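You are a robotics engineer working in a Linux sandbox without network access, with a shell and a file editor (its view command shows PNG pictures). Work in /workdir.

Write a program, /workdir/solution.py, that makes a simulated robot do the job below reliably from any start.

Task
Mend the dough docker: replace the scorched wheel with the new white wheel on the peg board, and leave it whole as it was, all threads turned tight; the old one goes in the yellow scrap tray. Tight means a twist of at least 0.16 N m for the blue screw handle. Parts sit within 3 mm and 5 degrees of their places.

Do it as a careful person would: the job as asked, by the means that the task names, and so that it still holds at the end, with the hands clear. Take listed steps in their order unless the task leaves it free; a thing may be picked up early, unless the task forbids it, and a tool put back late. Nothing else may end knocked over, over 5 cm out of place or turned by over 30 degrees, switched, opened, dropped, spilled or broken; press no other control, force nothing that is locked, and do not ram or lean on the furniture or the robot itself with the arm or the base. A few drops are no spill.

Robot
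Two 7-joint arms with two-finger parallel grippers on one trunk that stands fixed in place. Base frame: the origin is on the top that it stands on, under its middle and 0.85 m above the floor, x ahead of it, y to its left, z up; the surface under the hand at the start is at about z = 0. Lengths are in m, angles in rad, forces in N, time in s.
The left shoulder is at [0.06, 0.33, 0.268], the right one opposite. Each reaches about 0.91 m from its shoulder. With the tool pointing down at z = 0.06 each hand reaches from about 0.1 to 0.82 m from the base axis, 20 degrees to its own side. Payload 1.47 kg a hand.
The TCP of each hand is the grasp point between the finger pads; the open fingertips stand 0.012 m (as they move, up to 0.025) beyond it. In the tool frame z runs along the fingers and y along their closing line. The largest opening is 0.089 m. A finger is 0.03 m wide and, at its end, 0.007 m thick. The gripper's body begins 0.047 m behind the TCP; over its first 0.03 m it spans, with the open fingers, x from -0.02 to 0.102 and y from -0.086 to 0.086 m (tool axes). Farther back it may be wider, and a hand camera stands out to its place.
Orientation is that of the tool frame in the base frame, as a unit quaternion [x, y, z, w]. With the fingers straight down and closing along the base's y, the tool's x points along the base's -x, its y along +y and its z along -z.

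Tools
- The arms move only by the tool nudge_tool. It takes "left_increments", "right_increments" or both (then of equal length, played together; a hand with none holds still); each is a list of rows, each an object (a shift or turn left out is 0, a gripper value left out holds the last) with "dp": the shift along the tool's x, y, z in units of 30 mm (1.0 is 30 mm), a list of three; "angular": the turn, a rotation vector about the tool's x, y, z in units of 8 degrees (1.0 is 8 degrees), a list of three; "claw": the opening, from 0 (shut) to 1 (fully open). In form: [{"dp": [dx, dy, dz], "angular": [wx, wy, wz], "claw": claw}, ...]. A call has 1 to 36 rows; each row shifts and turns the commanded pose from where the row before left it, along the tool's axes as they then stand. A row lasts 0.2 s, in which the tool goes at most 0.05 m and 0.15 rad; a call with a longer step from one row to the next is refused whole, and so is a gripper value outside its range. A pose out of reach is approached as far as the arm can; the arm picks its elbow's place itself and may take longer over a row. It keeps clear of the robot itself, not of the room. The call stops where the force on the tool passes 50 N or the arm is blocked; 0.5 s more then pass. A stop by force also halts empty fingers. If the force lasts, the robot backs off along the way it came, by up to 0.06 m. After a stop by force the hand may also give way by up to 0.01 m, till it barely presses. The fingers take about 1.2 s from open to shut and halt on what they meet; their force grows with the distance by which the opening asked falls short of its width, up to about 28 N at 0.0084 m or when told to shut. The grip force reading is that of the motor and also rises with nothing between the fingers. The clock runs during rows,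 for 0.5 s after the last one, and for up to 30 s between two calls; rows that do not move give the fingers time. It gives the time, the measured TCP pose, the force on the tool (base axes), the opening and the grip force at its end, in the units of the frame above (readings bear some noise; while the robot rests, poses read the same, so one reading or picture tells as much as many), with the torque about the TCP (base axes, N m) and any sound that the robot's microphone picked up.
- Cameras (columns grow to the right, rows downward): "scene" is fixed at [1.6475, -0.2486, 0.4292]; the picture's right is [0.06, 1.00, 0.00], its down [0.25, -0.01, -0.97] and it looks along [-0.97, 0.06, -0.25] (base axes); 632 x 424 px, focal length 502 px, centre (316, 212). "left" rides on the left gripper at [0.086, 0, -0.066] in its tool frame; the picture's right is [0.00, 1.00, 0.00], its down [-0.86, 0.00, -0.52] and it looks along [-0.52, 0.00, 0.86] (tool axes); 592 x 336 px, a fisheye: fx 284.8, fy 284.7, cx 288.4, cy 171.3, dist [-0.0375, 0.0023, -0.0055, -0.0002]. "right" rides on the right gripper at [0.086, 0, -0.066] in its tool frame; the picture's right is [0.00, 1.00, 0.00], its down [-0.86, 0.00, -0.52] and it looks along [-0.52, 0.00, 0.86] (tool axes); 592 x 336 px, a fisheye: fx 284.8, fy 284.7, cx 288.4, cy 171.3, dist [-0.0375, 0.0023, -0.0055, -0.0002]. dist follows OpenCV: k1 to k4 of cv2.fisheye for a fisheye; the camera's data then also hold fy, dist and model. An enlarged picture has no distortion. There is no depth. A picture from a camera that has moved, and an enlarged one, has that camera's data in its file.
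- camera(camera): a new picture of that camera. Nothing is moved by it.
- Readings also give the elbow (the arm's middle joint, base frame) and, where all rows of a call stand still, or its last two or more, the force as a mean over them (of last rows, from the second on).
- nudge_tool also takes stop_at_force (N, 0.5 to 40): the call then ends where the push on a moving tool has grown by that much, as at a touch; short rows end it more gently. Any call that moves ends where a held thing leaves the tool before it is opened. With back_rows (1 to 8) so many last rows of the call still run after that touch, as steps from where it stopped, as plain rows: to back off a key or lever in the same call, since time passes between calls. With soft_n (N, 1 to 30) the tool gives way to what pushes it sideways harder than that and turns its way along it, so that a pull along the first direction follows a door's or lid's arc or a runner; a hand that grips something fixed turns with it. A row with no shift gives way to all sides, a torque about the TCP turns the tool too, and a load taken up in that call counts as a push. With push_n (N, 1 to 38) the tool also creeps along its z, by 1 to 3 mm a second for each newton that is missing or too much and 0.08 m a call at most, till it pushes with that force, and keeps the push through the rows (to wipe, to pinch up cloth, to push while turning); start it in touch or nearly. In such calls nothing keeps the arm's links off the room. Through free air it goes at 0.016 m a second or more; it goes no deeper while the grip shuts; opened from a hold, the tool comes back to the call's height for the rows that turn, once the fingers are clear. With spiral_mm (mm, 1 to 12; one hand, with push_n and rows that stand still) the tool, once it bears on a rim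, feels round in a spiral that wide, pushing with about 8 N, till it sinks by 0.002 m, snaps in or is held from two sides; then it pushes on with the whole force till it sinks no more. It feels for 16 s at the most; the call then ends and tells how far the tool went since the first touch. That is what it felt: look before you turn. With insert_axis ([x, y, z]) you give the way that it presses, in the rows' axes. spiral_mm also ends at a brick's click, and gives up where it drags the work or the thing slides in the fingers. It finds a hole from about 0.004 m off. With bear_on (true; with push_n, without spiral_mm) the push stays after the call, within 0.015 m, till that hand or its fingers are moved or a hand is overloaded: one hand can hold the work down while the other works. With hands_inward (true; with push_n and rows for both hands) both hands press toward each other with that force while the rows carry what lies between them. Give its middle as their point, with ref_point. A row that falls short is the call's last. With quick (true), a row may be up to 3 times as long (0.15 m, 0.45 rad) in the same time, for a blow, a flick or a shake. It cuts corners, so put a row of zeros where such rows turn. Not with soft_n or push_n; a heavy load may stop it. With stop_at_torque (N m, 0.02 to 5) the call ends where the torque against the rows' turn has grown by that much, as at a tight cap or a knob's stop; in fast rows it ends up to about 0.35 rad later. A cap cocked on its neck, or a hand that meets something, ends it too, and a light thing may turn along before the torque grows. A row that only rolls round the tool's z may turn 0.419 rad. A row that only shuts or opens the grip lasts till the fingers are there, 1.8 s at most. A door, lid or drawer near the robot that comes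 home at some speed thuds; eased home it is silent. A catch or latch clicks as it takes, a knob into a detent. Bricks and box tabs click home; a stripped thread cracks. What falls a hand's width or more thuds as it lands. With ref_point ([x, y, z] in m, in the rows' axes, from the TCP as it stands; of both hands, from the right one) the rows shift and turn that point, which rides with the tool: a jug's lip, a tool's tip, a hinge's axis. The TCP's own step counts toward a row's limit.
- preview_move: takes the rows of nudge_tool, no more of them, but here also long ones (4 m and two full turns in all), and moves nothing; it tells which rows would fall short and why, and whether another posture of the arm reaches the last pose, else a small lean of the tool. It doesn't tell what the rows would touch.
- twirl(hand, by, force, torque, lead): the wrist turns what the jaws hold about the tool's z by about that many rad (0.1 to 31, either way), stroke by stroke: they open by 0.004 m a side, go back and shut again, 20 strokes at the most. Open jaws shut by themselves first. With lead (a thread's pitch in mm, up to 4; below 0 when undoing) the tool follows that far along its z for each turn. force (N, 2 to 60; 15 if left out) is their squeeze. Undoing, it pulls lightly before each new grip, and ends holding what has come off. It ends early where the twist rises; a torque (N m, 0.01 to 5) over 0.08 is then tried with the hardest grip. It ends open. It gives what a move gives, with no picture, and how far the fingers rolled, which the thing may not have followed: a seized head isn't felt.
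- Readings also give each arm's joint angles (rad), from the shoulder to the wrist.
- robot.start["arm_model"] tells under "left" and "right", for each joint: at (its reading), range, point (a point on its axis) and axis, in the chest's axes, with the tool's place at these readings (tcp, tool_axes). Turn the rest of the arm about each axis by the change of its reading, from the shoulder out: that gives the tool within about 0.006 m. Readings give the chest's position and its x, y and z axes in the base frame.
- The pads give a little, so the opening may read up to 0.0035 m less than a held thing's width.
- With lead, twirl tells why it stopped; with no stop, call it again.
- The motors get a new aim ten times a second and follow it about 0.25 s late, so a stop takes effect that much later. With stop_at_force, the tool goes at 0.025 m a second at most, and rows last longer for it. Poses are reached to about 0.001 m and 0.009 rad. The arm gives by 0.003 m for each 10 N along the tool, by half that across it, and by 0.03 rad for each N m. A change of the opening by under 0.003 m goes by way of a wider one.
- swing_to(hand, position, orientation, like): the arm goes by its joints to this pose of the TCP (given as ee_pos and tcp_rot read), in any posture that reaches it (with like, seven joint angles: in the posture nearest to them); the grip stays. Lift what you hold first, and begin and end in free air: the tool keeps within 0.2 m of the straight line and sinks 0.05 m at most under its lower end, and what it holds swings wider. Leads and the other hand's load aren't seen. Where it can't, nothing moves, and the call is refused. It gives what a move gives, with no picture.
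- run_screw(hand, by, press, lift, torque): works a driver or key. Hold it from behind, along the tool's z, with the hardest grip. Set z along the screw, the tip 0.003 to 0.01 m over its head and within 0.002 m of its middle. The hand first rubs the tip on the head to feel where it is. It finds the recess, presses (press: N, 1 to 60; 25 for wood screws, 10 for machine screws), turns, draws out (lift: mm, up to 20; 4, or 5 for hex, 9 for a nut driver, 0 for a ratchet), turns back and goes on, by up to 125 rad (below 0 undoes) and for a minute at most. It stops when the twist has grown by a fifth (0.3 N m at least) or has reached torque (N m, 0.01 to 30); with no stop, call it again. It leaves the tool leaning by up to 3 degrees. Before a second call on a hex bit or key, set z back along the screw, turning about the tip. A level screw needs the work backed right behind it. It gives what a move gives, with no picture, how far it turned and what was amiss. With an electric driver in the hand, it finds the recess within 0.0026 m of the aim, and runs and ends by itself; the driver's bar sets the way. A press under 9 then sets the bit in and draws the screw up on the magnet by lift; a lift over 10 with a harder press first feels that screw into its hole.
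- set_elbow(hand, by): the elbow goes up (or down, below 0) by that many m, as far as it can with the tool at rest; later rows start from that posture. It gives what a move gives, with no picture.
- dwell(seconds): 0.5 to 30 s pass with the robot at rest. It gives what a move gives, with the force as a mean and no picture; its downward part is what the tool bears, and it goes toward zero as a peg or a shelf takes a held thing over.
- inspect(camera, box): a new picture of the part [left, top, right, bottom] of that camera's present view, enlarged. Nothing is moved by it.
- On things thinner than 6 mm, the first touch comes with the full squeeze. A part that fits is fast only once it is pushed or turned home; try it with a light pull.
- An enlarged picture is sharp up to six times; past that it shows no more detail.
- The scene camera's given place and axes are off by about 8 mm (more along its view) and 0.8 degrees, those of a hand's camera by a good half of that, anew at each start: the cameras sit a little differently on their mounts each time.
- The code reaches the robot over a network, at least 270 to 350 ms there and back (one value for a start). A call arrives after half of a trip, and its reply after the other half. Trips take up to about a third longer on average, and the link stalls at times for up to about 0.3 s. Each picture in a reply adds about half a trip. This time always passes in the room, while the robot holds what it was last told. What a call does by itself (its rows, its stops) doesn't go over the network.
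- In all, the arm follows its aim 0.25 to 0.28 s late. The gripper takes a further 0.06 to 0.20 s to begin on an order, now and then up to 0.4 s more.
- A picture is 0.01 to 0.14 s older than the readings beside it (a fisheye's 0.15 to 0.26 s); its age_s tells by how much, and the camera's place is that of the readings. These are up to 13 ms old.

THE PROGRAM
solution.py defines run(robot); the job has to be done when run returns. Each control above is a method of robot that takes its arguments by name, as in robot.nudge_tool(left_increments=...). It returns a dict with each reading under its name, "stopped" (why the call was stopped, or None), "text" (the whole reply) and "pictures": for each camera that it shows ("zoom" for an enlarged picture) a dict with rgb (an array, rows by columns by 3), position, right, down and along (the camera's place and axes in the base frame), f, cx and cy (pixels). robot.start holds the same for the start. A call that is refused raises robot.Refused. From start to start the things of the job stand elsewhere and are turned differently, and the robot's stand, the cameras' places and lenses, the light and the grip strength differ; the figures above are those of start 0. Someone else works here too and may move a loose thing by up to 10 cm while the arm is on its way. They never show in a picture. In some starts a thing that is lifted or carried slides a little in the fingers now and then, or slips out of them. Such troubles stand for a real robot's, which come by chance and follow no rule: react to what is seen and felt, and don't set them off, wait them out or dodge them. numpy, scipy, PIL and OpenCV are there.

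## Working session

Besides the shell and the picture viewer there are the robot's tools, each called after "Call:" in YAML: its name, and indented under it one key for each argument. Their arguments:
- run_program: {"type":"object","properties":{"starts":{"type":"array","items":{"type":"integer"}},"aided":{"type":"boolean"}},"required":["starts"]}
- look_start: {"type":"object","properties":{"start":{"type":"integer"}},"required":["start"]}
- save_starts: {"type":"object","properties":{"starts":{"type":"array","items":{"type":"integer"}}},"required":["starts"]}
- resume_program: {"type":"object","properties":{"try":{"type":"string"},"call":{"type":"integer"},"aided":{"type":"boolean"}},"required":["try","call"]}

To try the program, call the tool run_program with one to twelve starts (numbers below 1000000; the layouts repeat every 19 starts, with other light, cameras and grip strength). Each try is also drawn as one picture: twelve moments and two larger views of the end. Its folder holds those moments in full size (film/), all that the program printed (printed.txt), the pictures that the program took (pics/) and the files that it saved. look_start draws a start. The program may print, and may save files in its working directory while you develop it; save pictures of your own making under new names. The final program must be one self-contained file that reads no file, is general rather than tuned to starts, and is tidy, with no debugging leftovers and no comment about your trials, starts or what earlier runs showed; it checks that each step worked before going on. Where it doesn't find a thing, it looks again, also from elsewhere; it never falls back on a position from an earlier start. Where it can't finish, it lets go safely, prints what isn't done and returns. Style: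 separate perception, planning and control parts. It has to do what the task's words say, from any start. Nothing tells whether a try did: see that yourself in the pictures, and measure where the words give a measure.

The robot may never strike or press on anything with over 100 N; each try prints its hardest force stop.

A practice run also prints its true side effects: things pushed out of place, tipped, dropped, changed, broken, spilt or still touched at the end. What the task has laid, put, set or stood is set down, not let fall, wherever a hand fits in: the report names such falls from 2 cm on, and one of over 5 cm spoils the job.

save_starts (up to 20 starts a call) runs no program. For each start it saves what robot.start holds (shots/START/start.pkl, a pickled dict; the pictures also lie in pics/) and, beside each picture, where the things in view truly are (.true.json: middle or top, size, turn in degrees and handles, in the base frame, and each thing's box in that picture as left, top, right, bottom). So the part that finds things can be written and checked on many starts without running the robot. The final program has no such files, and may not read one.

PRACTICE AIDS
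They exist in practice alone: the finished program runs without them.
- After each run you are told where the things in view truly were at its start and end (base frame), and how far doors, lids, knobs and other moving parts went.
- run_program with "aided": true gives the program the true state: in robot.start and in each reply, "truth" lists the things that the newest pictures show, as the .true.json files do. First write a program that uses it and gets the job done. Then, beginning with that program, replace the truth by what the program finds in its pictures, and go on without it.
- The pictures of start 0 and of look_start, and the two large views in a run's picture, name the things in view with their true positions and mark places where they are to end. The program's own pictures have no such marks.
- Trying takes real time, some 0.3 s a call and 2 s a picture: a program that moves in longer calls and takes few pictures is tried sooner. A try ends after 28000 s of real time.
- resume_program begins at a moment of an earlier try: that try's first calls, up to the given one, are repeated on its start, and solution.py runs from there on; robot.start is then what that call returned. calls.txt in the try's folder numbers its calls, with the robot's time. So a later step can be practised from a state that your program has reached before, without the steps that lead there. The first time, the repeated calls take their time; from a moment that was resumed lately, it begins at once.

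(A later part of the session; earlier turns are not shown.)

```bash
cd /workdir; cat dev/src/c_planning.py
```

```text
# ======================================================================================================================
# Planning: where a hand is to be, and which way it gets there
# ======================================================================================================================

Load = namedtuple('Load', 'part pose')
HOVER = 0.075
SWING_HEIGHT, CLUTTER_HEIGHT = 0.43, 0.3
NEAR, FAR = 0.11, 0.4
LEAST_PITCH = -66 * DEG
LOW = 0.01
AWKWARD = 4.0
WRIST, WRIST_REACH = np.array([0.0, 0.0, -0.27]), 0.72
ALL_ROUND = np.arange(24) * TURN / 24


class Linkage:
    """The joints of one arm."""

    def __init__(self, model, chest):
        self.at, self.limits = np.array(model['at']), np.array(model['range'])
        self.points, self.axes = chest.apply(np.array(model['point'])), unit(np.array(model['axis']) @ chest.R.T)
        self.tool = chest @ Pose(model['tcp'], np.array(model['tool_axes']).T)
        self.shoulder = self.points[0]
        self.sense = math.copysign(1, -self.axes[0, 2])
        self.resting = at_height(self.shoulder + [0.2, math.copysign(0.03, self.shoulder[1]), 0], SWING_HEIGHT)

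    def forward(self, joints):
        """The tool's pose, and a point on each joint's axis with that axis."""
        moved, points, axes = Pose.upright([0, 0, 0]), [], []
        for point, axis, turn in zip(self.points, self.axes, rotation(self.axes * (joints - self.at)[:, None])):
            points.append(moved.apply(point))
            axes.append(moved.R @ axis)
            moved = moved @ Pose(point - turn @ point, turn)
        return moved @ self.tool, np.array(points), np.array(axes)

    def bearing(self, point):
        return heading(point - self.shoulder)

    def twist(self, stance):
        """The last joint's angle in that stance, with the elbow up."""
        return wrap(self.sense * (stance.yaw - self.bearing(stance.p)) + math.pi)

    def yaw_for(self, point, twist):
        return self.bearing(point) + self.sense * (twist - math.pi)

    def solve(self, stance):
        """The joint angles for a stance with the elbow up, or None where it is out of easy reach."""
        goal, moving = stance.pose, [0, 1, 3, 4, 5, 6]
        joints = np.array([-self.sense * self.bearing(stance.p), 0.2, 0, 1.3, 0, 1.1, self.twist(stance)])
        for _ in range(25):
            tool, points, axes = self.forward(joints)
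            miss = np.concatenate([goal.p - tool.p, 0.3 * Rotation.from_matrix(goal.R @ tool.R.T).as_rotvec()])
            if np.linalg.norm(miss) < 0.001:
                easy = self.margins(joints).min() > 0.1 and joints[3] > 0.72
                return joints if easy else None
            slopes = np.hstack([np.cross(axes, tool.p - points), 0.3 * axes])[moving]
            change = np.linalg.solve(slopes @ slopes.T + 1e-4 * np.eye(6), slopes @ miss)
            joints[moving] += change / max(1.0, abs(change).max() / 0.4)
        return None

    def spare_reach(self, stance):
        return WRIST_REACH - np.linalg.norm(stance.pose.apply(WRIST) - self.shoulder)

    def margins(self, joints):
        return np.minimum(joints - self.limits[:, 0], self.limits[:, 1] - joints)

    def forearm(self, joints):
        elbow, wrist = self.forward(joints)[1][[3, 5]]
        return np.linspace(elbow, wrist, 8)


class Scene:
    """What is known to stand on the table."""

    def __init__(self, shoulders):
        self.table = TableMap()
        self.robot = [(0.0, 0.0, 0.06, 0.6)] + [(*shoulder[:2], 0.075, 0.33) for shoulder in shoulders]
        self.docker = self.tray = self.board = None
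        self.parts, self.clutter = [], []

    def fixtures(self):
        return [place for place in (self.docker, self.board, self.tray and self.tray.p) if place is not None]

    def map_clutter(self):
        """Takes any wide thing outside the working area to be tall, since its height isn't known."""
        self.clutter = [(*disc, CLUTTER_HEIGHT) for disc in self.table.wide_things(self.robot + self.fixtures())]

    def is_look_alike(self, shape, point):
        """Has some other thing been at that point all along, which could pass for a ring on its rim?"""
        if shape is SCORCHED and level_distance(point, self.board) < 0.05:
            return True
        return level_distance(np.array(self.fixtures()), point).min() > 0.1 and self.table.is_on_large_thing(point)

    def posts(self, but=None):
        """Everything as upright cylinders: x, y, radius and top."""
        posts = self.robot + self.clutter
        if self.docker is not None:
            tiers = [(0.058, 0.006), (0.036, 0.067), (0.029, 0.215), (0.017, STUD_TOP)]
            posts += [(*self.docker[:2], radius, top) for radius, top in tiers]
        if self.board is not None:
            posts += [(*self.board[:2], 0.052, 0.008), (*self.board[:2], 0.012, 0.036)]
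        if self.tray is not None:
            rim = strung(contour(TRAY.corners, 10 * UP), 0.01)[0]
            posts += [(x, y, 0.005, TRAY.height) for x, y, _ in self.tray.apply(rim)]
        for part in self.parts:
            if part is not but and (part.loose or part.shape is HANDLE):
                corners = part.pose.apply(part.shape.corners)
                radius = max(part.shape.reach, level_distance(corners, part.pose.p).max())
                posts.append((*part.pose.p[:2], radius, corners[:, 2].max()))
        return np.array(posts)

    def on_docker(self, point):
        return self.docker is not None and level_distance(point, self.docker) < 0.025

    def headroom(self, stance):
        """How far above a stance the hand, with what it holds, is clear to come and go."""
        return max(0.053, STUD_TOP + 0.046 - stance.p[2]) if self.on_docker(stance.p) else HOVER

    def in_tray(self, point):
        x, y, _ = self.tray.local(point)
        return abs(x) < TRAY.length / 2 and abs(y) < TRAY.radius

    def way_out(self, part):
        """A short shift that gives the fingers room round a part: to the tray's middle, or to the open table."""
        if self.in_tray(part.pose.p):
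            return at_height(self.tray.p - part.pose.p, 0.0)
        places, room, _ = self.table.open_places()
        room = np.min([room] + [level_distance(places, fixture) - 0.07 for fixture in self.fixtures()], axis=0)
        costs = level_distance(places, part.pose.p) + 10 * np.maximum(0, 0.05 - room)
        return 0.04 * unit(at_height(places[costs.argmin()] - part.pose.p, 0.0))


def gap(points, posts):
    """The least distance from the points to the posts; below 0 inside one."""
    aside = level_distance(points[:, None], posts[:, :2]) - posts[:, 2]
    above = points[:, None, 2] - posts[:, 3]
    outside = np.hypot(np.maximum(aside, 0), np.maximum(above, 0))
    return float(np.where(outside > 0, outside, np.maximum(aside, above)).min())


def load_points(load):
    shape = load.part.shape
    return load.pose.apply(np.vstack([shape.corners[::3], circle(shape.reach, 0.0, 12)]))


def lowest_point(stance, opening, load):
    return stance.pose.apply(np.vstack([finger_points(opening), load_points(load)]))[:, 2].min()


def grip_opening(part):
    """How wide the jaws are opened to pass over a part."""
    return 2 * part.shape.reach + 0.013


def berth(part, other):
    """How far apart two parts have to stand for either to be gripped from all sides."""
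    return 0.125 if HANDLE in (part.shape, other.shape) else 0.08


def firm_on_spikes(part, yaw):
    """Do jaws at that yaw meet a wheel's spikes equally far out on both sides, and opposite each other?"""
    tips = circle(part.shape.spike_tip, 0.0, SPIKES)[part.spikes] @ rotation((part.pose.yaw - yaw) * UP).T
    spans = [tips[side * tips[:, 1] > part.shape.width / 2 - 0.001, 0] for side in (1, -1)]
    return all(map(len, spans)) and min(map(max, spans)) - max(map(min, spans)) > -0.001


def upright_grasps(part):
    """Stances with their costs: the handle by its flats near the top, a ring with the fingertips near its foot."""
    shape, pose = part.shape, part.pose
    pitches = [0, 15, -15, 28, -28] if part.loose else [0] if shape is HANDLE else [0, 15]
    options = []
    for pitch in np.radians(pitches):
        if shape is HANDLE:
            point, in_tool = pose.p + (shape.height / 2 - 0.012) * UP, np.zeros(3)
        else:
            aside = part.loose * np.clip(0.02 * pitch, -0.008, 0.008)
            lowest = shape.height / 2 - 0.002 - part.loose * (PAD - abs(aside)) * abs(math.sin(pitch))
            point, in_tool = pose.p, np.array([aside, 0, fingertip(shape.width) - lowest / math.cos(pitch)])
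        for k, yaw in enumerate(pose.yaw + np.arange(0, TURN - 0.01, shape.period if shape is HANDLE else 15 * DEG)):
            cost = 5 * abs(pitch)
            if shape.spike_tip:
                cost += 0.6 * (k % 2 == (abs(pitch) > 20 * DEG)) + 3 * (not firm_on_spikes(part, yaw))
            options.append((Stance.holding(point, in_tool, yaw, pitch), cost))
    return options


def fallen_grasps(part):
    """Stances with their costs; the cheap ones are those from which a little pitching sets the part upright."""
    shape, axis = part.shape, part.pose.R[:, 2]
    point = part.pose.p + axis * max(0, shape.height / 2 - 0.02)
    options = []
    for way, pitch in itertools.product((axis, -axis), np.radians([30, 15, 0, -15, -30, -45])):
        room_below = (point[2] - 0.002 - PAD * abs(math.sin(pitch))) / math.cos(pitch)
        depth = fingertip(shape.width) - np.clip(room_below, 0.001, 0.009)
        stance = Stance.holding(point, [0, 0, depth], heading(way), pitch)
        level = level_pitch(Load(part, stance.pose.inverse() @ part.pose))
        if shape is HANDLE:
            options.append((stance, abs(pitch) + AWKWARD * (not LEAST_PITCH < level < 0)))
        else:
            options.append((stance, 0.5 * abs(pitch) + abs(level)))
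    return options


def level_pitch(load):
    """The pitch at which a held part is upright; of a ring's two faces either may be up."""
    x, _, z = -load.pose.R[:, 2]
    pitch = math.atan2(x, z)
    return pitch if load.part.shape is HANDLE else wrap(pitch + 12 * DEG, math.pi) - 12 * DEG


class Planner:
    """Chooses stances and routes for one arm, while the other one rests."""

    def __init__(self, linkage, other, scene):
        self.linkage, self.scene = linkage, scene
        self.other_arm = [(*other.shoulder[:2], 0.14, 0.8), (*other.resting[:2], 0.12, 0.8)]

    def posts(self, but=None):
        return np.vstack([self.scene.posts(but), self.other_arm])

    def choose(self, options, opening, twist, part=None):
        """The cheapest of the (stance, cost) options that is in reach and has room; or None.

        The twist is that of the wrist now: less turning is better. The part is the one to be gripped or let go
        there, for which the hand has to come from above.
        """
        posts, fingers, ranked = self.posts(but=part), finger_points(opening), []
        for stance, cost in options:
            turned = self.linkage.twist(stance)
            if abs(turned) > 145 * DEG:
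                continue
            if not (part and self.scene.on_docker(stance.p)):
                body, tips = stance.pose.apply(BODY_POINTS), stance.pose.apply(fingers)
                body_room = min(gap(body, posts), body[:, 2].min())
                if body_room < 0.004 or gap(tips, posts[posts[:, 3] > LOW]) < 0:
                    continue
                cost += 40 * max(0, 0.03 - body_room) + 100 * max(0, 0.008 - gap(tips, posts))
            ranked.append((cost + 0.1 * abs(turned - twist) + 0.5 * max(0, abs(turned) - 2), stance))
        for _, stance in sorted(ranked, key=lambda option: option[0]):
            above = stance.raised(self.scene.headroom(stance) if part else 0.0)
            joints = self.linkage.solve(stance)
            if joints is not None and self.linkage.solve(above) is not None:
                forearm = self.linkage.forearm(joints)
                if (min(gap(forearm, posts[len(self.scene.robot):]), forearm[:, 2].min()) > 0.065
                        and gap(above.pose.apply(np.vstack([BODY_POINTS, fingers])), posts) > 0.002):
                    return stance
        return None

    def outlook(self, point, distance, twist, avoid=None):
        """A stance from which the camera sees the point, about that far beyond the fingers; not near the yaw avoid."""
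        liked = -20 * DEG if distance > NEAR else 0.0
        options = [(Stance.holding(point, [0.062 - 0.36 * far, 0, far], yaw, pitch),
                    2 * abs(pitch - liked) + 12 * (far - distance))
                   for yaw in np.arange(0, TURN, 30 * DEG) for pitch in np.array([-20, 0, 20, 35]) * DEG
                   for far in (distance, distance + 0.08) if avoid is None or abs(wrap(yaw - avoid)) > 80 * DEG]
        posts, fingers = self.posts(), finger_points(WIDEST)
        lowest = CLUTTER_HEIGHT + 0.04 if distance > NEAR else 0.0
        options = [(stance, cost) for stance, cost in options
                   if stance.p[2] > lowest and gap(stance.pose.apply(fingers), posts) > 0.03]
        return self.choose(options, WIDEST, twist)

    def grasp(self, part, twist):
        """A stance in which the jaws shut on the part as it is now, unlike those that have snagged; or None."""
        if part.fallen and part.shape is SCORCHED:
            return None
        options = [(stance, cost + AWKWARD * sum(abs(wrap(yaw - stance.yaw, math.pi)) < 25 * DEG for yaw in part.snags))
                   for stance, cost in (fallen_grasps if part.fallen else upright_grasps)(part)]
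        return self.choose(options, grip_opening(part), twist, part)

    def dragging(self, part, way, twist):
        """A stance in which the shut jaws bear on top of the part and can go on by that way; or None."""
        top = at_height(part.pose.p, part.pose.apply(part.shape.corners)[:, 2].max())
        stances = [Stance.holding(top, [PAD * np.sign(pitch), 0, fingertip(0.0)], yaw, pitch)
                   for yaw in ALL_ROUND for pitch in np.radians([0, 15, -15, 30, -30, -45])]
        return self.choose([(stance, 5 * abs(stance.pitch)) for stance in stances
                            if self.linkage.spare_reach(replace(stance, p=stance.p + way)) > 0.005], 0.0, twist, part)

    def setting(self, load, point, twist, yaws, pitches):
        """A stance that holds the load at the point, at the first of the pitches or one close to it; or None."""
        options = []
        for yaw, pitch in itertools.product(yaws, pitches):
            stance = Stance.holding(point, load.pose.p, yaw, pitch)
            sunk = max(0.0, -lowest_point(stance, load.part.shape.width, load))
            options.append((stance.raised(sunk), 5 * abs(pitch - pitches[0])))
        return self.choose(options, load.part.shape.width, twist, load.part)

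    def laying(self, load, floor, twist, yaws=ALL_ROUND):
        """A stance that sets the load down at a point of a surface; or None.

        A ring that is let go askew tips flat. A handle that can't be stood up is laid down for a better grip.
        """
        level, shape = level_pitch(load), load.part.shape
        slant = (4 if shape is HANDLE else 45) * DEG
        liked = np.clip(np.clip(level, -28 * DEG, 28 * DEG), level - slant, level + slant)
        pitches = [pitch for pitch in liked + np.radians([0, -4, 8, -15, 15, 25])
                   if abs(pitch - level) < slant + 3 * DEG and LEAST_PITCH < pitch < 40 * DEG]
        if pitches:
            return self.setting(load, floor + shape.height / 2 * UP, twist, yaws, pitches)
        for yaw in self.linkage.yaw_for(floor, np.radians([90, -90, 60, -60, 120, -120, 30, -30])):
            stance = self.setting(load, floor + shape.width / 2 * UP, twist, [yaw], [wrap(level + TURN / 4, math.pi)])
            if stance:
                grasps = fallen_grasps(replace(load.part, pose=stance.pose @ load.pose))
                if self.choose([g for g in grasps if g[1] < AWKWARD], grip_opening(load.part), twist, load.part):
                    return stance
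        return None

    def seating(self, load, twist):
        """A stance that holds the load in its seat, with its spikes or flats as they were; or None."""
        part, level = load.part, level_pitch(load)
        if abs(level) > (6 if part.shape is HANDLE else 25) * DEG:
            return None
        held_yaw = (Stance(np.zeros(3), 0.0, level).pose @ load.pose).yaw
        period = part.shape.period
        yaws = part.seat.yaw - held_yaw + np.arange(0, TURN - 0.01, period) if period else ALL_ROUND
        return self.setting(load, part.seat.p, twist, yaws, [level])

    def scrapping(self, load, twist):
        """A stance that sets the load in the tray, if it can be with the hand's body on the robot's side."""
        tray = self.scene.tray
        bearing, floor = self.linkage.bearing(tray.p), at_height(tray.p, TRAY_FLOOR)
        return (self.laying(load, floor, twist, [bearing + wrap(tray.yaw - bearing, math.pi)])
                or self.laying(load, floor, twist))

    def parking(self, load, twist, taker):
        """A free place on the table for the load, within the reach of the taker's arm too."""
        scene, part = self.scene, load.part
        places, room, inland = scene.table.open_places()
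        tall = part.shape is HANDLE
        keep_off = [(scene.docker, 0.18 if tall else 0.14), (scene.board, 0.14 if tall else 0.11), (scene.tray.p, 0.14)]
        keep_off += [(post, 0.28 if post[1] else 0.18) for post in scene.robot]
        keep_off += [(other.pose.p, berth(part, other)) for other in scene.parts if other.loose and other is not part]
        crowding = np.max([0.045 - room] + [least - level_distance(places, p) for p, least in keep_off], axis=0)
        stretch = level_distance(places, taker.shoulder) - 0.55
        costs = (level_distance(places, scene.docker) - 0.8 * np.minimum(room, 0.1) - 2 * np.minimum(inland, 0.14)
                 + 2 * np.maximum(0, stretch) + 8 * np.maximum(0, crowding) + 200 * (room < 0.03))
        for _ in range(25):
            if len(costs) and costs.min() < 100:
                place = places[costs.argmin()]
                if self.laying(load, place, twist):
                    return place
                costs[level_distance(places, place) < 0.04] = np.inf
        raise Failure(f'there is no free place for the {part.name}')

    def unwrapped(self, start, twist, goal):
        """The goal with the yaw that the wrist comes to without passing its end."""
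        swing = wrap(self.linkage.bearing(goal.p) - self.linkage.bearing(start.p))
        rough = start.yaw + swing + self.linkage.sense * (self.linkage.twist(goal) - twist)
        return Stance(goal.p, rough + wrap(goal.yaw - rough), goal.pitch)

    def route(self, start, goal, opening, load):
        """The shortest way, as stances, that keeps the hand and its load off everything known; or None."""
        posts = self.posts(but=load and load.part)
        hand = np.vstack([BODY_POINTS, finger_points(opening)] + ([load_points(load)] if load else []))

        def room(stance):
            points = stance.pose.apply(hand)
            return min(gap(points, posts), points[:, 2].min(), 0.03 + 5 * self.linkage.spare_reach(stance))

        def narrowest(stances):
            legs = [(a, b, 1 + int(np.linalg.norm(b.p - a.p) / 0.02 + turn_between(a, b) / 0.2))
                    for a, b in zip(stances, stances[1:])]
            return min(room(a.toward(b, (k + 1) / count)) for a, b, count in legs for k in range(count))

        enough, best = min(0.03, room(start), room(goal)) - 0.002, (-1.0, None)
        for routes in (routes_over(start, goal), routes_round(start, goal)):
            for stances in sorted(routes, key=lambda way: sum(np.linalg.norm(b.p - a.p) for a, b in zip(way, way[1:]))):
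                clear = narrowest(stances)
                if clear > best[0] and all(self.in_reach(stance) for stance in stances[1:-1]):
                    best = (clear, stances)
                    if clear >= enough:
                        break
            if best[0] >= min(0.015, enough):
                break
        return best[1][1:] if best[0] >= min(0.005, enough) else None

    def in_reach(self, stance):
        """Can the arm reach the stance, leaving aside how the wrist is twisted?"""
        return any(self.linkage.solve(Stance(stance.p, stance.yaw + turn, stance.pitch)) is not None
                   for turn in (0, 0.3, -0.3))

    def perch(self, point, twist=-90 * DEG):
        """A stance high up and toward the point, where the arm can change its posture freely."""
        away = at_height(point - self.linkage.shoulder, 0.0)
        p = at_height(self.linkage.shoulder + unit(away) * np.clip(np.linalg.norm(away), 0.3, 0.53), SWING_HEIGHT)
        return Stance(p, self.linkage.yaw_for(p, twist))

    def rest(self):
        """A stance beside the work, out of the other arm's way."""
        return Stance(self.linkage.resting, self.linkage.yaw_for(self.linkage.resting, -125 * DEG))


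def turn_between(a, b):
    return math.hypot(b.yaw - a.yaw, b.pitch - a.pitch)


def via(start, goal, share, z, aside=0.0):
    between = start.toward(goal, share)
    return Stance(at_height(between.p + aside, z), between.yaw, between.pitch)


def routes_over(start, goal):
    heights = [z for z in (start.p[2], goal.p[2], 0.16, 0.23, 0.3, 0.36, 0.42) if z >= min(start.p[2], goal.p[2])]
    return [[start, goal]] + [[start, via(start, goal, up, z), via(start, goal, down, z), goal]
                              for z in heights for up in (0, 0.3, 0.5) for down in (1, 0.7, 0.5)]


def routes_round(start, goal):
    heights = itertools.product((start.p[2], 0.2, 0.33), (goal.p[2], 0.2, 0.33))
    return [[start, via(start, goal, 0, first, out * aside), via(start, goal, 1, last, back * aside), goal]
            for first, last in heights for aside in circle(0.14, 0.0, 8) for out, back in ((0, 1), (1, 0), (1, 1))]
```

```bash
cd /workdir; cat dev/src/d_control.py
```

```text
# ======================================================================================================================
# Control: one arm, its jaws and its camera
# ======================================================================================================================

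SHIFT_UNIT, TURN_UNIT, MOST_ROWS = 0.03, 8 * DEG, 36
STILL = [{}, {}]
WRIST_END = 160 * DEG
MOST_STROKES = 14
SNUG, TIGHT, FIRM, HARD = 0.13, 0.2, 0.255, 0.29


class Arm:
    """Plain moves and readings. Every move starts from the measured pose, so one that ends early leaves no error."""

    def __init__(self, robot, name):
        self.robot, self.name = robot, name
        self.load = None
        self.read(robot.start)
        self.lens = robot.start['pictures'][name]
        self.camera_error = np.zeros(6)
        self.mount = self.pose.inverse() @ Camera(self.lens, self.camera_error).given

    def read(self, reply):
        def reading(key):
            return np.array(reply[f'{self.name}_{key}'])

        self.pose = Pose(reading('ee_pos'), Rotation.from_quat(reading('tcp_rot')).as_matrix())
        self.stance = Stance.of(self.pose)
        self.joints, self.opening = reading('joint angles'), float(reading('gripper_width'))
        self.force = reading('mean force' if f'{self.name}_mean force' in reply else 'contact_force')
        self.torque = reading('torque')
        self.hindered = np.linalg.norm(self.force) > 12 or 'leant on' in reply['text']
        if self.load and (self.opening < 0.55 * self.load.part.shape.width or 'left the tool' in str(reply['stopped'])):
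            part, self.load = self.load.part, None
            part.pose = Pose.upright(at_height(self.pose.p, part.shape.height / 2))
            raise Lost(f'the {part.name} slipped out of the {self.name} hand')

    @property
    def twist(self):
        return self.joints[6]

    def play(self, rows, **stops):
        """Runs the rows; tells whether one of the stops that were asked for ended them."""
        for first in range(0, len(rows), MOST_ROWS):
            reply = self.robot.nudge_tool(**{f'{self.name}_increments': rows[first:first + MOST_ROWS]}, **stops)
            self.read(reply)
            if reply['stopped'] and (not stops or 'passed its limit' in reply['stopped']):
                raise Trouble(f'the {self.name} hand was stopped')
            if reply['stopped'] or any('out of reach' in key for key in reply):
                return bool(reply['stopped'])
        return False

    def rows(self, poses):
        """The rows that take the tool from where it is through the poses."""
        steps = [a.inverse() @ b for a, b in zip([self.pose] + poses, poses)]
        return [{'dp': (step.p / SHIFT_UNIT).tolist(),
                 'angular': (Rotation.from_matrix(step.R).as_rotvec() / TURN_UNIT).tolist()} for step in steps]

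    def glide(self, stances, step):
        """Rows along straight legs through the stances, with a pause at each corner."""
        poses = []
        for a, b in zip([self.stance] + stances, stances):
            count = math.ceil(max(np.linalg.norm(b.p - a.p) / step, turn_between(a, b) / 0.13))
            poses += [a.toward(b, (k + 1) / count).pose for k in range(count)] + [b.pose] * (b is not stances[-1])
        return self.rows(poses or [stances[-1].pose])

    @staticmethod
    def roll(turn, rise=0.0, step=0.4):
        """Rows that turn the upright tool anticlockwise, as seen from above, while it rises."""
        count = max(1, math.ceil(abs(turn) / step))
        return [{'dp': [0, 0, -rise / count / SHIFT_UNIT], 'angular': [0, 0, -turn / count / TURN_UNIT]}] * count

    def nearest(self, stance):
        return Stance(stance.p, self.stance.yaw + wrap(stance.yaw - self.stance.yaw), stance.pitch)

    def is_at(self, stance, tolerance):
        return (np.linalg.norm(stance.p - self.pose.p) < tolerance
                and turn_between(self.stance, self.nearest(stance)) < 0.01 + 4 * tolerance)

    def follow(self, stances, step):
        self.play(self.glide(stances, step) + STILL)

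    def fly(self, stances, step):
        """Follows the stances through what should be free air."""
        self.follow(stances, step)
        if self.hindered:
            raise Trouble(f'the {self.name} arm has met something')

    def settle(self, stance, tolerance=0.0006):
        """Goes straight to a stance close by and takes out what the arm's give leaves of the way."""
        for attempt in range(4):
            if self.is_at(stance, tolerance):
                return
            self.fly([self.stance.toward(self.nearest(stance), 0.8 if attempt else 1.0)], 0.02)
        if not self.is_at(stance, 0.003):
            raise Trouble(f'the {self.name} hand does not come to its place')

    def feel(self, stance, force, step):
        """Goes straight to a stance, step by step; tells whether a touch stopped the hand."""
        return self.play(self.glide([self.nearest(stance)], step), stop_at_force=force)

    def rise(self, by):
        self.follow([self.stance.raised(by)], 0.025)

    def swing(self, stance, joints):
        try:
            self.read(self.robot.swing_to(hand=self.name, position=stance.p.tolist(), like=joints.tolist(),
                                          orientation=Rotation.from_matrix(stance.pose.R).as_quat().tolist()))
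        except self.robot.Refused as refusal:
            raise Trouble(f'the {self.name} arm cannot change its posture') from refusal

    def weight(self):
        """The mean downward force on the resting tool."""
        self.play(STILL * 2)
        return -self.force[2]

    def open(self, opening):
        if self.load:
            self.load.part.pose, self.load = self.pose @ self.load.pose, None
        if abs(self.opening - opening) > 0.002:
            self.play([{'claw': min(1.0, opening / WIDEST)}])

    def grip(self, part):
        """Shuts the jaws on the part, where it was seen."""
        self.play([{'claw': 0.0}])
        narrowest = 2 * part.shape.radius if part.shape is SCORCHED else part.shape.width
        if not narrowest - 0.004 < self.opening < 2 * part.shape.reach + 0.002:
            raise Trouble(f'the jaws did not shut on the {part.name}')
        held = self.pose.inverse() @ part.pose
        self.load = Load(part, Pose(held.p * [1, 0, 1], held.R))

    def view(self):
        return View(self.robot.camera(camera=self.name)['pictures'][self.name], self.camera_error)

    def close_view(self, shape, pose, margin):
        box = Camera(self.lens, self.camera_error, self.pose @ self.mount).box_round(shape, pose, margin)
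        return View(self.robot.inspect(camera=self.name, box=box)['pictures']['zoom'], self.camera_error)


class Hand(Arm):
    """An arm with its planner: the checked moves that the job is made of."""

    def __init__(self, robot, name, planner):
        super().__init__(robot, name)
        self.planner, self.linkage, self.scene = planner, planner.linkage, planner.scene

    def travel(self, goal):
        """Goes to a stance by a free way; by way of a fresh posture where that fails or a joint nears its end."""
        for attempt in range(3):
            if self.is_at(goal, 0.012 if attempt else 0.004):
                return
            if attempt or self.linkage.margins(self.joints)[[0, 2, 4]].min() < 0.7:
                self.stretch(self.planner.perch(goal.p, self.linkage.twist(goal)))
            self.cross(self.planner.unwrapped(self.stance, self.twist, goal))
        if not self.is_at(goal, 0.012):
            raise Trouble(f'the {self.name} hand does not get to its place')

    def cross(self, goal):
        route = self.planner.route(self.stance, goal, self.opening, self.load)
        if route:
            self.fly(route, 0.035)

    def stretch(self, stance):
        """Rises clear of everything and swings to a high stance, with the elbow up."""
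        if self.pose.p[2] < SWING_HEIGHT - 0.03:
            self.cross(Stance(self.planner.perch(self.pose.p).p, self.stance.yaw))
        if self.pose.p[2] < SWING_HEIGHT - 0.03:
            self.rise(SWING_HEIGHT - self.pose.p[2])
        if self.pose.p[2] < SWING_HEIGHT - 0.03:
            raise Trouble(f'the {self.name} hand cannot rise')
        self.swing(stance, self.linkage.solve(stance))

    def rest(self):
        if not self.is_at(self.planner.rest(), 0.03):
            self.stretch(self.planner.rest())

    def withdraw(self):
        self.rise(min(self.scene.headroom(self.stance), max(0.0, SWING_HEIGHT - self.pose.p[2])))

    def aim(self, plan, look):
        """Hovers over the stance that the plan gives, looks, and plans anew till the stance stays; gives it."""
        for attempt in range(4):
            stance = plan()
            if stance is None:
                raise Trouble(f'the {self.name} hand has no stance for that')
            above = stance.raised(self.scene.headroom(stance))
            near = level_distance(above.p, self.pose.p) < 0.02 and turn_between(self.stance, self.nearest(above)) < 0.3
            if attempt and near:
                return stance
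            self.travel(above)
            look()
        raise Trouble(f'the {self.name} hand finds no steady aim')

    def look(self, part, half=0.012):
        """Measures where a part is; tells how far that is from where it was thought to be."""
        found = see_again(self.close_view(part.shape, part.pose, half + 0.002), part, half, self.scene.docker)
        if found.quality < FAIR:
            raise Lost(f'the {part.name} is not where it was')
        moved, part.pose = np.linalg.norm(found.pose.p - part.pose.p), found.pose
        return moved

    def look_at_load(self):
        """Measures how the load sits in the jaws, since it may have slid."""
        part, held = self.load
        view = self.close_view(part.shape, self.pose @ held, 0.012)
        found = see_in_hand(view, part.shape, view.given @ self.mount.inverse(), held)
        if found.quality > FAIR:
            self.load = Load(part, found.pose)

    def look_before_grip(self, part):
        self.look(part)
        if part.fallen and part.shape is HANDLE:
            part.pose = with_hole_down(self.close_view(HANDLE, part.pose, 0.005), part.pose)

    def take(self, part):
        """Grips a part and lifts it clear; the handle is unscrewed for that."""
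        self.open(grip_opening(part))
        stance = self.aim(lambda: self.planner.grasp(part, self.twist), lambda: self.look_before_grip(part))
        clear = stance.raised(self.scene.headroom(stance))
        self.settle(clear, 0.002)
        if self.feel(stance, 6, 0.005):
            if self.pose.p[2] > stance.p[2] + 0.005:
                part.snags += (stance.yaw,)
                raise Trouble(f'the fingers met something on their way to the {part.name}')
            stance = stance.raised(self.pose.p[2] + 0.0005 - stance.p[2])
        self.settle(stance)
        if part.loose and self.look(part, 0.006) > 0.003:
            raise Trouble(f'the {part.name} has moved')
        self.grip(part)
        if part.shape is HANDLE and not part.loose:
            self.unscrew()
        start = self.stance
        if self.feel(start.raised(clear.p[2] - start.p[2]), 6, 0.005):
            self.follow([start], 0.005)
            self.open(grip_opening(part))
            raise Trouble(f'the {part.name} is stuck')
        part.loose, part.snags = True, ()

    def drag(self, part, way):
        """Slides a part along, with the tips of the shut jaws on top of it."""
        self.open(0.0)
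        stance = self.aim(lambda: self.planner.dragging(part, way, self.twist), lambda: self.look(part))
        self.settle(stance.raised(0.02), 0.002)
        touched = self.feel(stance.raised(-0.04 if part.fallen else -0.015), 3, 0.002)
        if not touched or self.pose.p[2] > stance.p[2] + 0.012:
            raise Trouble(f'the fingers do not come to bear on the {part.name}')
        self.play(STILL + self.glide([replace(self.stance, p=self.pose.p + way)], 0.002) + STILL, push_n=3)
        part.pose = Pose(part.pose.p + way, part.pose.R)
        self.withdraw()

    def lower(self, stance, gap_above, leeway):
        """Comes down from a little above a stance till the load bears on something, at most the leeway too high."""
        self.settle(stance.raised(gap_above))
        if not (self.feel(stance.raised(0.006), 6, 0.004) or self.feel(stance.raised(-0.007), 3, 0.0012)):
            raise Trouble(f'the {self.load.part.name} does not come to rest')
        if self.pose.p[2] - stance.p[2] > leeway:
            raise Trouble(f'the {self.load.part.name} has met something on its way down')

    def release(self, opening=None):
        self.open(opening or grip_opening(self.load.part))
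        self.withdraw()

    def put_down(self):
        """Lowers the load straight down, on whatever is there, and lets go."""
        self.feel(self.stance.raised(-self.pose.p[2]), 4, 0.005)
        self.release()

    def sees_bare_table(self, place):
        screens = np.split(finger_points(self.opening), 2) + [load_points(self.load)]
        return is_bare_round(self.view(), place, [self.pose.apply(corners) for corners in screens])

    def free_turn(self, way):
        """How far the wrist can still turn anticlockwise (way 1) or clockwise (way -1)."""
        return WRIST_END - way * self.linkage.sense * self.twist

    def stroke(self, rows, **stops):
        """Turns the handle; tells by how much, and whether a stop ended it."""
        before = self.twist
        stopped = self.play(rows, **stops)
        return abs(self.twist - before), stopped

    def regrip(self, way):
        """Lets go of the handle, winds the wrist back by whole flats and grips again, on the docker's axis."""
        handle, height = self.load.part, self.pose.p[2]
        self.open(grip_opening(handle))
        self.play(self.roll(-way * (self.free_turn(-way) // HANDLE.period) * HANDLE.period))
        self.settle(Stance(at_height(self.scene.docker, height), self.stance.yaw), 0.0012)
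        self.grip(handle)

    def is_held_down(self):
        """Tries the load with a light pull."""
        start = self.stance
        held = self.feel(start.raised(0.007), 3, 0.001) or self.weight() > 2.2
        if held:
            self.follow([start], 0.002)
        return held

    def unscrew(self):
        """Turns the handle off. One that has only just caught the thread binds, so it is first turned on a little."""
        handle, to_go = self.load.part, (THREAD_TURNS - 0.5) * TURN
        if handle.pose.p[2] - handle.seat.p[2] > THREAD_TURNS * THREAD_PITCH / 2:
            self.regrip(-1)
            to_go = self.stroke(self.roll(-TURN / 2, -THREAD_PITCH / 2), stop_at_torque=SNUG)[0] / 2
        for _ in range(MOST_STROKES):
            turn = self.free_turn(1)
            to_go -= self.stroke(self.roll(turn, THREAD_PITCH * turn / TURN))[0]
            if to_go < 0 and not self.is_held_down():
                return
            self.regrip(1)
        self.release()
        raise Failure('the handle does not come off')

    def start_thread(self):
        """The first stroke goes about the docker's axis, however the handle sits in the jaws."""
        axis, turn = self.scene.docker, -self.free_turn(-1)
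        angles = np.linspace(0, turn, 1 + math.ceil(abs(turn) / 0.14))[1:]
        tool = Pose.upright(axis).inverse() @ self.pose
        poses = [Pose.upright(axis + (THREAD_PITCH * angle / TURN - 0.001) * UP, angle) @ tool for angle in angles]
        return self.stroke(self.rows(poses), stop_at_torque=2 * SNUG)[0]

    def screw(self):
        """Turns the handle on: briskly for most of the thread, then slowly till it is snug, then tight."""
        turned = self.start_thread()
        self.regrip(-1)
        for _ in range(MOST_STROKES):
            brisk = min(self.free_turn(-1), (THREAD_TURNS - 0.25) * TURN - turned)
            turn, step = (brisk, 0.4) if brisk > 0.2 else (self.free_turn(-1) - 25 * DEG, 5 * DEG)
            done, snug = self.stroke(self.roll(-turn, -THREAD_PITCH * turn / TURN, step), stop_at_torque=SNUG)
            turned += done
            if snug and turned > (THREAD_TURNS - 1) * TURN and self.tighten():
                return
            if snug or self.free_turn(-1) < 45 * DEG:
                self.regrip(-1)
        self.release()
        raise Lost('the handle does not come tight')

    def tighten(self):
        """Turns on in small steps till it feels firm; tells whether the twist then is well above what is asked."""
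        twists = [0.0, 0.0]
        for _ in range(12):
            self.play(self.roll(-2 * DEG) + STILL)
            twists.append(self.torque[2])
            if twists[-1] > HARD or np.median(twists[-3:]) > FIRM:
                return True
        return min(twists[-3:]) > TIGHT
```

```bash
cd /workdir; cat dev/src/e_job.py; cat tmp/t45.py; cat tmp/ed.py
```

```text
# ======================================================================================================================
# The job
# ======================================================================================================================

WORK_MIDDLE, WORK_HALF = np.array([0.5, 0.0, 0.0]), 0.42
SURVEY_POINTS = [np.array([x, y, 0.0]) for y in (0.0, 0.25, -0.25) for x in (0.55, 0.3)]
SEARCH_OFFSETS = [np.zeros(3)] + list(circle(0.22, 0.0, 5))
ATTEMPTS = 10


class Job:
    """The main hand takes the docker apart and builds it up again; the one nearer the tray takes the scrap there."""

    def __init__(self, robot):
        start = robot.start
        chest = Pose(start['chest position'], np.array(start['chest axes']).T)
        left, right = (Linkage(start['arm_model'][name], chest) for name in ('left', 'right'))
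        self.scene = Scene([left.shoulder, right.shoulder])
        self.hands = [Hand(robot, 'left', Planner(left, right, self.scene)),
                      Hand(robot, 'right', Planner(right, left, self.scene))]
        self.views = [View(start['pictures'][hand.name], hand.camera_error) for hand in self.hands]
        self.main = self.second = self.active = self.new_wheel = None
        self.stack, self.parked = [], []

    # ---- the steps ----

    def survey(self):
        scene = self.scene
        scene.tray = next(self.finds(TRAY, TRAY.height / 2, SURE))
        self.hands.sort(key=lambda hand: -level_distance(hand.linkage.shoulder, scene.tray.p))
        self.main, self.second = self.hands
        for rough in self.finds(HANDLE, HANDLE_HEIGHT, FAIR):
            if self.measure_docker(rough):
                break
        self.views = list(self.wide_views([at_height(0.6 * scene.docker, 0.0)]))
        self.new_wheel = Part(WHEEL, next(self.finds(WHEEL, PEG_HEIGHT, CLEAR)), loose=True)
        scene.parts.append(self.new_wheel)
        scene.board = self.new_wheel.pose.p
        scene.map_clutter()
        self.calibrate(self.second, self.stack[-1])

    def take_apart(self):
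        while self.stack:
            part = self.stack[-1]
            if part.shape is WHEEL:
                self.retry(part, lambda: self.examine(part))
            if part.shape is SCORCHED:
                return
            self.move(part, self.main)
            self.parked.append(self.stack.pop())
        raise Failure('the scorched wheel lies deeper than the fingers reach')

    def scrap_old_wheel(self):
        self.move(self.stack[-1], self.second, self.put_in_tray)
        self.new_wheel.seat = self.stack.pop().seat

    def build_up(self):
        for part in [self.new_wheel] + self.parked[:0:-1]:
            self.move(part, self.main, self.put_on_spindle)
            self.stack.append(part)

    def screw_tight(self):
        self.move(self.parked[0], self.main, self.put_on_spindle)

    def let_go(self):
        """Leaves both hands empty and out of the way."""
        for hand in sorted(self.hands, key=lambda hand: hand is not self.active):
            for step in (lambda: hand.load and self.park(hand, hand), lambda: hand.load and hand.put_down(),
                         lambda: hand.load or hand.rest()):
                try:
                    step()
                except (Trouble, Failure) as trouble:
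                    print(f'While letting go: {trouble}.')

    # ---- finding things ----

    def call(self, hand):
        """Makes way for a hand to work."""
        if hand is not self.active:
            self.hands[hand is self.hands[0]].rest()
            self.active = hand
            hand.stretch(hand.planner.perch(WORK_MIDDLE))
        return hand

    def look_from(self, point, distance, avoid=None, hands=None):
        """Brings the camera of one of the hands to bear on the point; gives that hand, or None."""
        for hand in hands or sorted(self.hands, key=lambda hand: hand is not self.active):
            stance = hand.planner.outlook(point, distance, hand.twist, avoid)
            if stance:
                try:
                    self.call(hand).travel(stance)
                    return hand
                except Lost:
                    raise
                except Trouble as trouble:
                    print(f'Looking from elsewhere: {trouble}.')
                    self.active.withdraw()
        return None

    def looks(self, point, distance, hands=None):
        """Brings a camera to bear on the point from one side, then from another; gives its hand each time."""
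        hand = None
        for _ in range(2):
            hand = self.look_from(point, distance, hand and hand.stance.yaw, hands)
            if not hand:
                return
            yield hand

    def wide_views(self, points):
        """Pictures of the table round each point."""
        for point in points:
            for hand in self.looks(point, FAR):
                view = hand.view()
                self.scene.table.add(view)
                self.scene.map_clutter()
                yield view

    def finds(self, shape, height, quality):
        """Poses of things like that at that height: in the pictures at hand, then in new ones from all over."""
        for view in itertools.chain(self.views, self.wide_views(SURVEY_POINTS)):
            for found in see_upright(view, shape, at_height(WORK_MIDDLE, height), WORK_HALF)[:2]:
                if found.quality > quality:
                    yield found.pose
        raise Failure(f'the {shape.name} is nowhere to be seen')

    def measure_docker(self, rough):
        """Looks at the handle from four sides, which gives both the docker's axis and the error of the camera."""
        scene, hand = self.scene, self.call(self.main)
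        scene.docker, scene.parts = rough.p, [Part(HANDLE, rough)]
        above = rough.p + (HANDLE.height / 2 + 0.042) * UP
        stance = Stance(above, hand.linkage.yaw_for(above, 135 * DEG * hand.linkage.sense))
        if hand.linkage.solve(stance) is None:
            return False
        hand.travel(stance)
        views = [hand.close_view(HANDLE, rough, 0.018)]
        for _ in range(3):
            hand.play(hand.roll(-TURN / 4) + STILL)
            views.append(hand.close_view(HANDLE, rough, 0.018))
        rough = Pose.upright(at_height(rough.p, HANDLE_HEIGHT))
        found, error = calibrated(views, HANDLE, rough, [0.02, 0.02, 0, 0.005, 0.005, 0.2])
        if found.quality < FAIR:
            return False
        hand.camera_error, scene.docker = error, found.pose.p
        for shape, height in STACK[::-1] + ((HANDLE, HANDLE_HEIGHT),):
            seat = Pose.upright(at_height(scene.docker, height), found.pose.yaw)
            self.stack.append(Part(shape, seat, seat))
        scene.parts = list(self.stack)
        return True

    def calibrate(self, hand, part):
        """Fits the error of a hand's camera to a part that the other hand has measured."""
        for _ in self.looks(part.pose.p, NEAR, [hand]):
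            view = hand.close_view(part.shape, part.pose, 0.018)
            found, error = calibrated([view], part.shape, part.pose, np.zeros(6))
            if found.quality > FAIR:
                hand.camera_error = error
                return
        print(f'The {hand.name} camera is taken as it is given.')

    def examine(self, wheel):
        """Tells whether the wheel on top of the stack is the scorched one, and notes how its spikes stand."""
        hand = self.call(self.main)
        hand.open(grip_opening(wheel))
        hand.aim(lambda: hand.planner.grasp(wheel, hand.twist), lambda: None)
        view, height = hand.close_view(WHEEL, wheel.seat, 0.008), wheel.seat.p[2]
        found, shape = max(((see_on_spindle(view, shape, self.scene.docker, height - 0.002, height + 0.002), shape)
                            for shape in (WHEEL, SCORCHED)), key=lambda pair: pair[0].quality)
        if found.quality < FAIR:
            raise Trouble('there is no wheel on top of the stack')
        wheel.shape = shape
        wheel.pose = wheel.seat = Pose(wheel.seat.p, found.pose.R)
        if shape is SCORCHED:
            wheel.spikes = spikes_present(view, shape, found.pose)

    def find_tray(self, hand):
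        """Looks at the tray below the hand; if it isn't there, looks for it all over."""
        view, old = hand.view(), self.scene.tray
        found = best_of(sightings(view, TRAY, [old], 0.02, [0.004, 0.004, 0.002, 0, 0, 0.05]), old)
        if found.quality < FAIR:
            found = best_of(see_upright(view, TRAY, old.p, 0.14), old)
            if found.quality < CLEAR:
                self.views = []
                found = Sighting(next(self.finds(TRAY, TRAY.height / 2, SURE)), SURE)
                self.call(hand)
        self.scene.tray = found.pose

    def search(self, part):
        """Finds a part that isn't where it was thought to be: on the spindle, or else on the table."""
        last, shape = part.pose.p, part.shape
        if part.seat and level_distance(last, self.scene.docker) < 0.1 and self.is_on_spindle(part):
            return
        part.loose, part.pose = True, Pose.upright(at_height(last, shape.height / 2))
        others = [other.pose.p for other in self.scene.parts if other.loose and other is not part]
        below = [part.pose.p]
        for view in self.wide_views([at_height(last, 0.0) + offset for offset in SEARCH_OFFSETS]):
            seen = [found.pose.p for found in see_dropped(view, shape, last, 0.42) if found.quality > FAINT]
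            if shape is SCORCHED:
                seen[1:1] = [found.pose.p for found in see_propped(view, shape, last, 0.36)
                             if not self.scene.is_look_alike(shape, found.pose.p)]
            suspects = []
            for point in seen[:1] + below + seen[1:]:
                if self.scene.table.holds(point) and all(level_distance(point, p) > 0.025 for p in others + suspects):
                    suspects.append(point)
            if any(self.is_at_point(part, point) for point in suspects[:3]):
                return
            below = []
        raise Failure(f'the {part.name} is nowhere to be seen')

    def is_on_spindle(self, part):
        low, high = part.seat.p[2] - 0.002, STUD_TOP + part.shape.height / 2
        for hand in self.looks(part.seat.p, NEAR):
            found = see_on_spindle(hand.close_view(part.shape, part.seat, 0.03), part.shape, part.seat.p, low, high)
            if found.quality > FAIR:
                part.pose, part.loose = found.pose, False
                return True
        return False

    def is_at_point(self, part, point):
        """Has a close look at what may be the part."""
        shape, before = part.shape, part.pose
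        part.pose = Pose.upright(point)
        hand = self.look_from(point, NEAR)
        part.pose = before
        if hand:
            view = hand.close_view(shape, Pose.upright(point), 0.035)
            pose, quality = see_any_way(view, shape, point, 0.02)
            if quality > CLEAR and self.is_credible(view, shape, pose):
                part.pose = pose
                if shape is SCORCHED:
                    part.spikes = spikes_present(view, shape, pose)
                if shape.bore and not part.fallen and pose.p[2] > PEG_HEIGHT - 0.005:
                    self.scene.board = pose.p
                if level_distance(pose.p, self.scene.tray.p) < 0.12:
                    self.find_tray(hand)
                return True
        return False

    def is_credible(self, view, shape, pose):
        """A ring has to show its hole; one on its rim has to be where nothing else could pass for it."""
        if shape.bore and pose.tilt > 75 * DEG:
            return not self.scene.is_look_alike(shape, pose.p)
        return not shape.bore or shows_hole(view, shape, pose)

    # ---- moving parts ----

    def retry(self, part, attempt):
        """Repeats an attempt with a part till it ends without trouble; after each trouble the hand gets clear."""
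        trouble = None
        for _ in range(ATTEMPTS):
            try:
                if trouble:
                    self.recover(part, trouble)
                return attempt()
            except Trouble as error:
                trouble = error
                print(f'Trying again: {trouble}.')
        raise Failure(f'the {part.name} gives too much trouble')

    def recover(self, part, trouble):
        hand = self.active
        if not hand.load:
            hand.open(max(hand.opening, grip_opening(part)))
        hand.withdraw()
        if isinstance(trouble, Lost):
            self.search(part)

    def move(self, part, hand, deliver=None):
        """Has the hand deliver the part, or park it.

        A part that is still held after a trouble, or that only the other hand reaches, is parked and gripped afresh.
        """
        def attempt():
            for _ in range(5):
                if not self.active.load:
                    fallen, taker = part.fallen, self.taker(part, hand)
                    if not taker or len(part.snags) > 1:
                        self.make_room(part)
                        continue
                    self.call(taker).take(part)
                    if deliver and taker is hand and not fallen:
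                        return deliver(hand)
                self.park(self.active, hand)
                if not deliver and not part.fallen:
                    return None
            raise Trouble(f'the {part.name} does not come within reach')

        self.retry(part, attempt)

    def taker(self, part, liked):
        """A hand that can grip the part, the liked one if it can; or None."""
        return next((hand for hand in (liked, *self.hands) if hand.planner.grasp(part, hand.twist)), None)

    def make_room(self, part):
        """For a part that the jaws don't get round: parks its loose neighbour, or drags it to where there is room."""
        scene, part.snags = self.scene, ()
        for other in scene.parts:
            near = other is not part and level_distance(other.pose.p, part.pose.p) < 0.9 * berth(part, other)
            if near and other.loose and not scene.in_tray(other.pose.p) and self.taker(other, self.main):
                return self.move(other, self.main)
        if part.loose and level_distance(part.pose.p, scene.board) > 0.01:
            way = scene.way_out(part)
            for hand in (self.active, *self.hands):
                if hand.planner.dragging(part, way, hand.twist):
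                    self.call(hand).drag(part, way)
                    return self.is_at_point(part, part.pose.p) or self.search(part)
        if not self.taker(part, self.main):
            raise Failure(f'neither hand can grip the {part.name}')

    def park(self, hand, taker):
        """Sets the load down on a bare place of the table."""
        part, table = hand.load.part, self.scene.table
        for attempt in range(3):
            place = hand.planner.parking(hand.load, hand.twist, taker.linkage)
            stance = hand.aim(lambda: hand.planner.laying(hand.load, place, hand.twist), hand.look_at_load)
            if hand.sees_bare_table(place):
                break
            table.block(place, 0.04)
        hand.lower(stance, 0.025, 0.012)
        hand.release()
        part.come_to_rest(0.0)
        hand.look(part)

    def put_in_tray(self, hand):
        def look():
            hand.rise(0.04)
            self.find_tray(hand)
            hand.look_at_load()

        part = hand.load.part
        hand.lower(hand.aim(lambda: hand.planner.scrapping(hand.load, hand.twist), look), 0.035, 0.012)
        hand.release(hand.opening + 0.007)
        part.come_to_rest(TRAY_FLOOR)
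        hand.look(part)
        hand.rise(0.04)
        self.find_tray(hand)
        if not self.scene.in_tray(part.pose.p):
            raise Trouble(f'the {part.name} is not in the tray')

    def put_on_spindle(self, hand):
        """Slides a ring down into its seat, or screws the handle tight; then looks whether it sits right."""
        part = hand.load.part
        handle, foot = part.shape is HANDLE, part.seat.p[2] - part.shape.height / 2
        stance = hand.aim(lambda: hand.planner.seating(hand.load, 2 * hand.linkage.sense if handle else hand.twist),
                          hand.look_at_load)
        if handle:
            thread = THREAD_TURNS * THREAD_PITCH
            hand.lower(stance.raised(thread), STUD_TOP + 0.008 - foot - thread, 0.0035)
            part.loose = False
            hand.screw()
        else:
            hand.lower(stance, STUD_TOP + 0.008 - foot, SHOULDER - 0.003 - foot)
        hand.release()
        part.loose, part.pose = False, part.seat
        hand.look(part, 0.006)
        askew = part.shape.spike_tip and abs(part.pose.yaw - part.seat.yaw) > 4 * DEG
        if askew or abs(part.pose.p[2] - part.seat.p[2]) > 0.002:
            raise Trouble(f'the {part.name} does not sit right')


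def run(robot):
    job = Job(robot)
    steps = [('finding the docker, the tray and the new wheel', job.survey),
             ('taking off the parts above the scorched wheel', job.take_apart),
             ('putting the scorched wheel in the tray', job.scrap_old_wheel),
             ('putting the new wheel and the other rings on', job.build_up),
             ('screwing the handle tight', job.screw_tight)]
    try:
        while steps:
            steps[0][1]()
            del steps[0]
        print('The docker is mended.')
    except (Trouble, Failure, robot.Refused) as reason:
        print(f'Stopped: {reason}. Not done: ' + '; '.join(name for name, _ in steps) + '.')
    job.let_go()
from rec import *
import glob,collections,re
np.set_printoptions(suppress=True,linewidth=150)
NM={'handle':'blue screw handle','collar':'steel collar','spacer':'red spacer'}
def new(view, shape, tool, expected):
    sight = unit(expected.p - tool.local(view.camera.p))
    axes = tool.R @ np.column_stack([np.cross([0, 1, 0], sight), [0, 1, 0], sight])
    best = Sighting(tool @ expected, 0.0)
    pose=best.pose
    for slide, swing, again in ((0.003, 0,0), (0.012, 4,0),(0.006,1,1)):
        if again: pose=best.pose
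        guesses = [pose.nudged(np.array([0, 0, d, 0, k * 0.003 / shape.reach, 0]), axes)
                   for d in np.arange(-slide, slide + 0.001, 0.003) for k in np.arange(-swing, swing + 0.1, 0.5)]
        found = sightings(view, shape, guesses, slide, [0.003, 0.001, 0.003, 0.02, 0.05, 0.02], axes, places=1,tries=TR)
        best = max([best] + found, key=lambda sighting: sighting.quality)
        if best.quality > CLEAR:
            break
    return Sighting(tool.inverse() @ best.pose, best.quality)
for d in sorted(glob.glob('/workdir/runs/01[14678]_start*')):
    run=d.split('/')[-1]
    try: R=pickle.load(open(d+'/rec.pkl','rb'))
    except Exception: continue
    res=[l for l in open(d+'/log.txt') if l.startswith('    see_in_hand ')]
    for (nm,n,a,t),l in zip([r for r in R if r[0]=='see_in_hand'],res):
        q=float(re.search(r' q (\S+)',l).group(1)); slid=np.abs([float(x) for x in l.split('slid')[1].split()]).max()
        if q>0.6 and slid<2.5: continue
        sh=SH[a[1]]; v=view(run,n,a[0]); tool=Pose(*a[2]); exp=Pose(*a[3]); s=f'{run[1:3]} {run[-2:]} {n} {sh.name[:8]} was {q:.2f}'
        tr=[x for x in t if x['name']==NM.get(sh.name,sh.name)]; tr=min(tr,key=lambda x:np.linalg.norm(x['centre']-tool.p)) if tr else None
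        for f,TR in ((see_in_hand,0),(new,2),(new,6)):
            t0=time.time(); r=f(v,sh,tool,exp); p=tool@r.pose
            s+=f' | q {r.quality:.2f} '+(f"e {np.linalg.norm(p.p-tr['centre'])*1e3:.1f}" if tr else f'{np.round((r.pose.p-exp.p)*1e3,0)}')+f' t{p.tilt/DEG:.0f} {time.time()-t0:.1f}s'
        print(s,tr and tr['tilt'])
def edit(p,*pairs):
    p='/workdir/dev/'+p; s=open(p).read()
    for a,b in zip(pairs[::2],pairs[1::2]):
        assert s.count(a)==1,(s.count(a),a[:80]); s=s.replace(a,b)
    open(p,'w').write(s)
def between(p,a,b,new):
    p='/workdir/dev/'+p; s=open(p).read(); assert s.count(a)==1,(s.count(a),a); i=s.index(a); j=s.index(b,i+1) if b else len(s); open(p,'w').write(s[:i]+new+s[j:])
```

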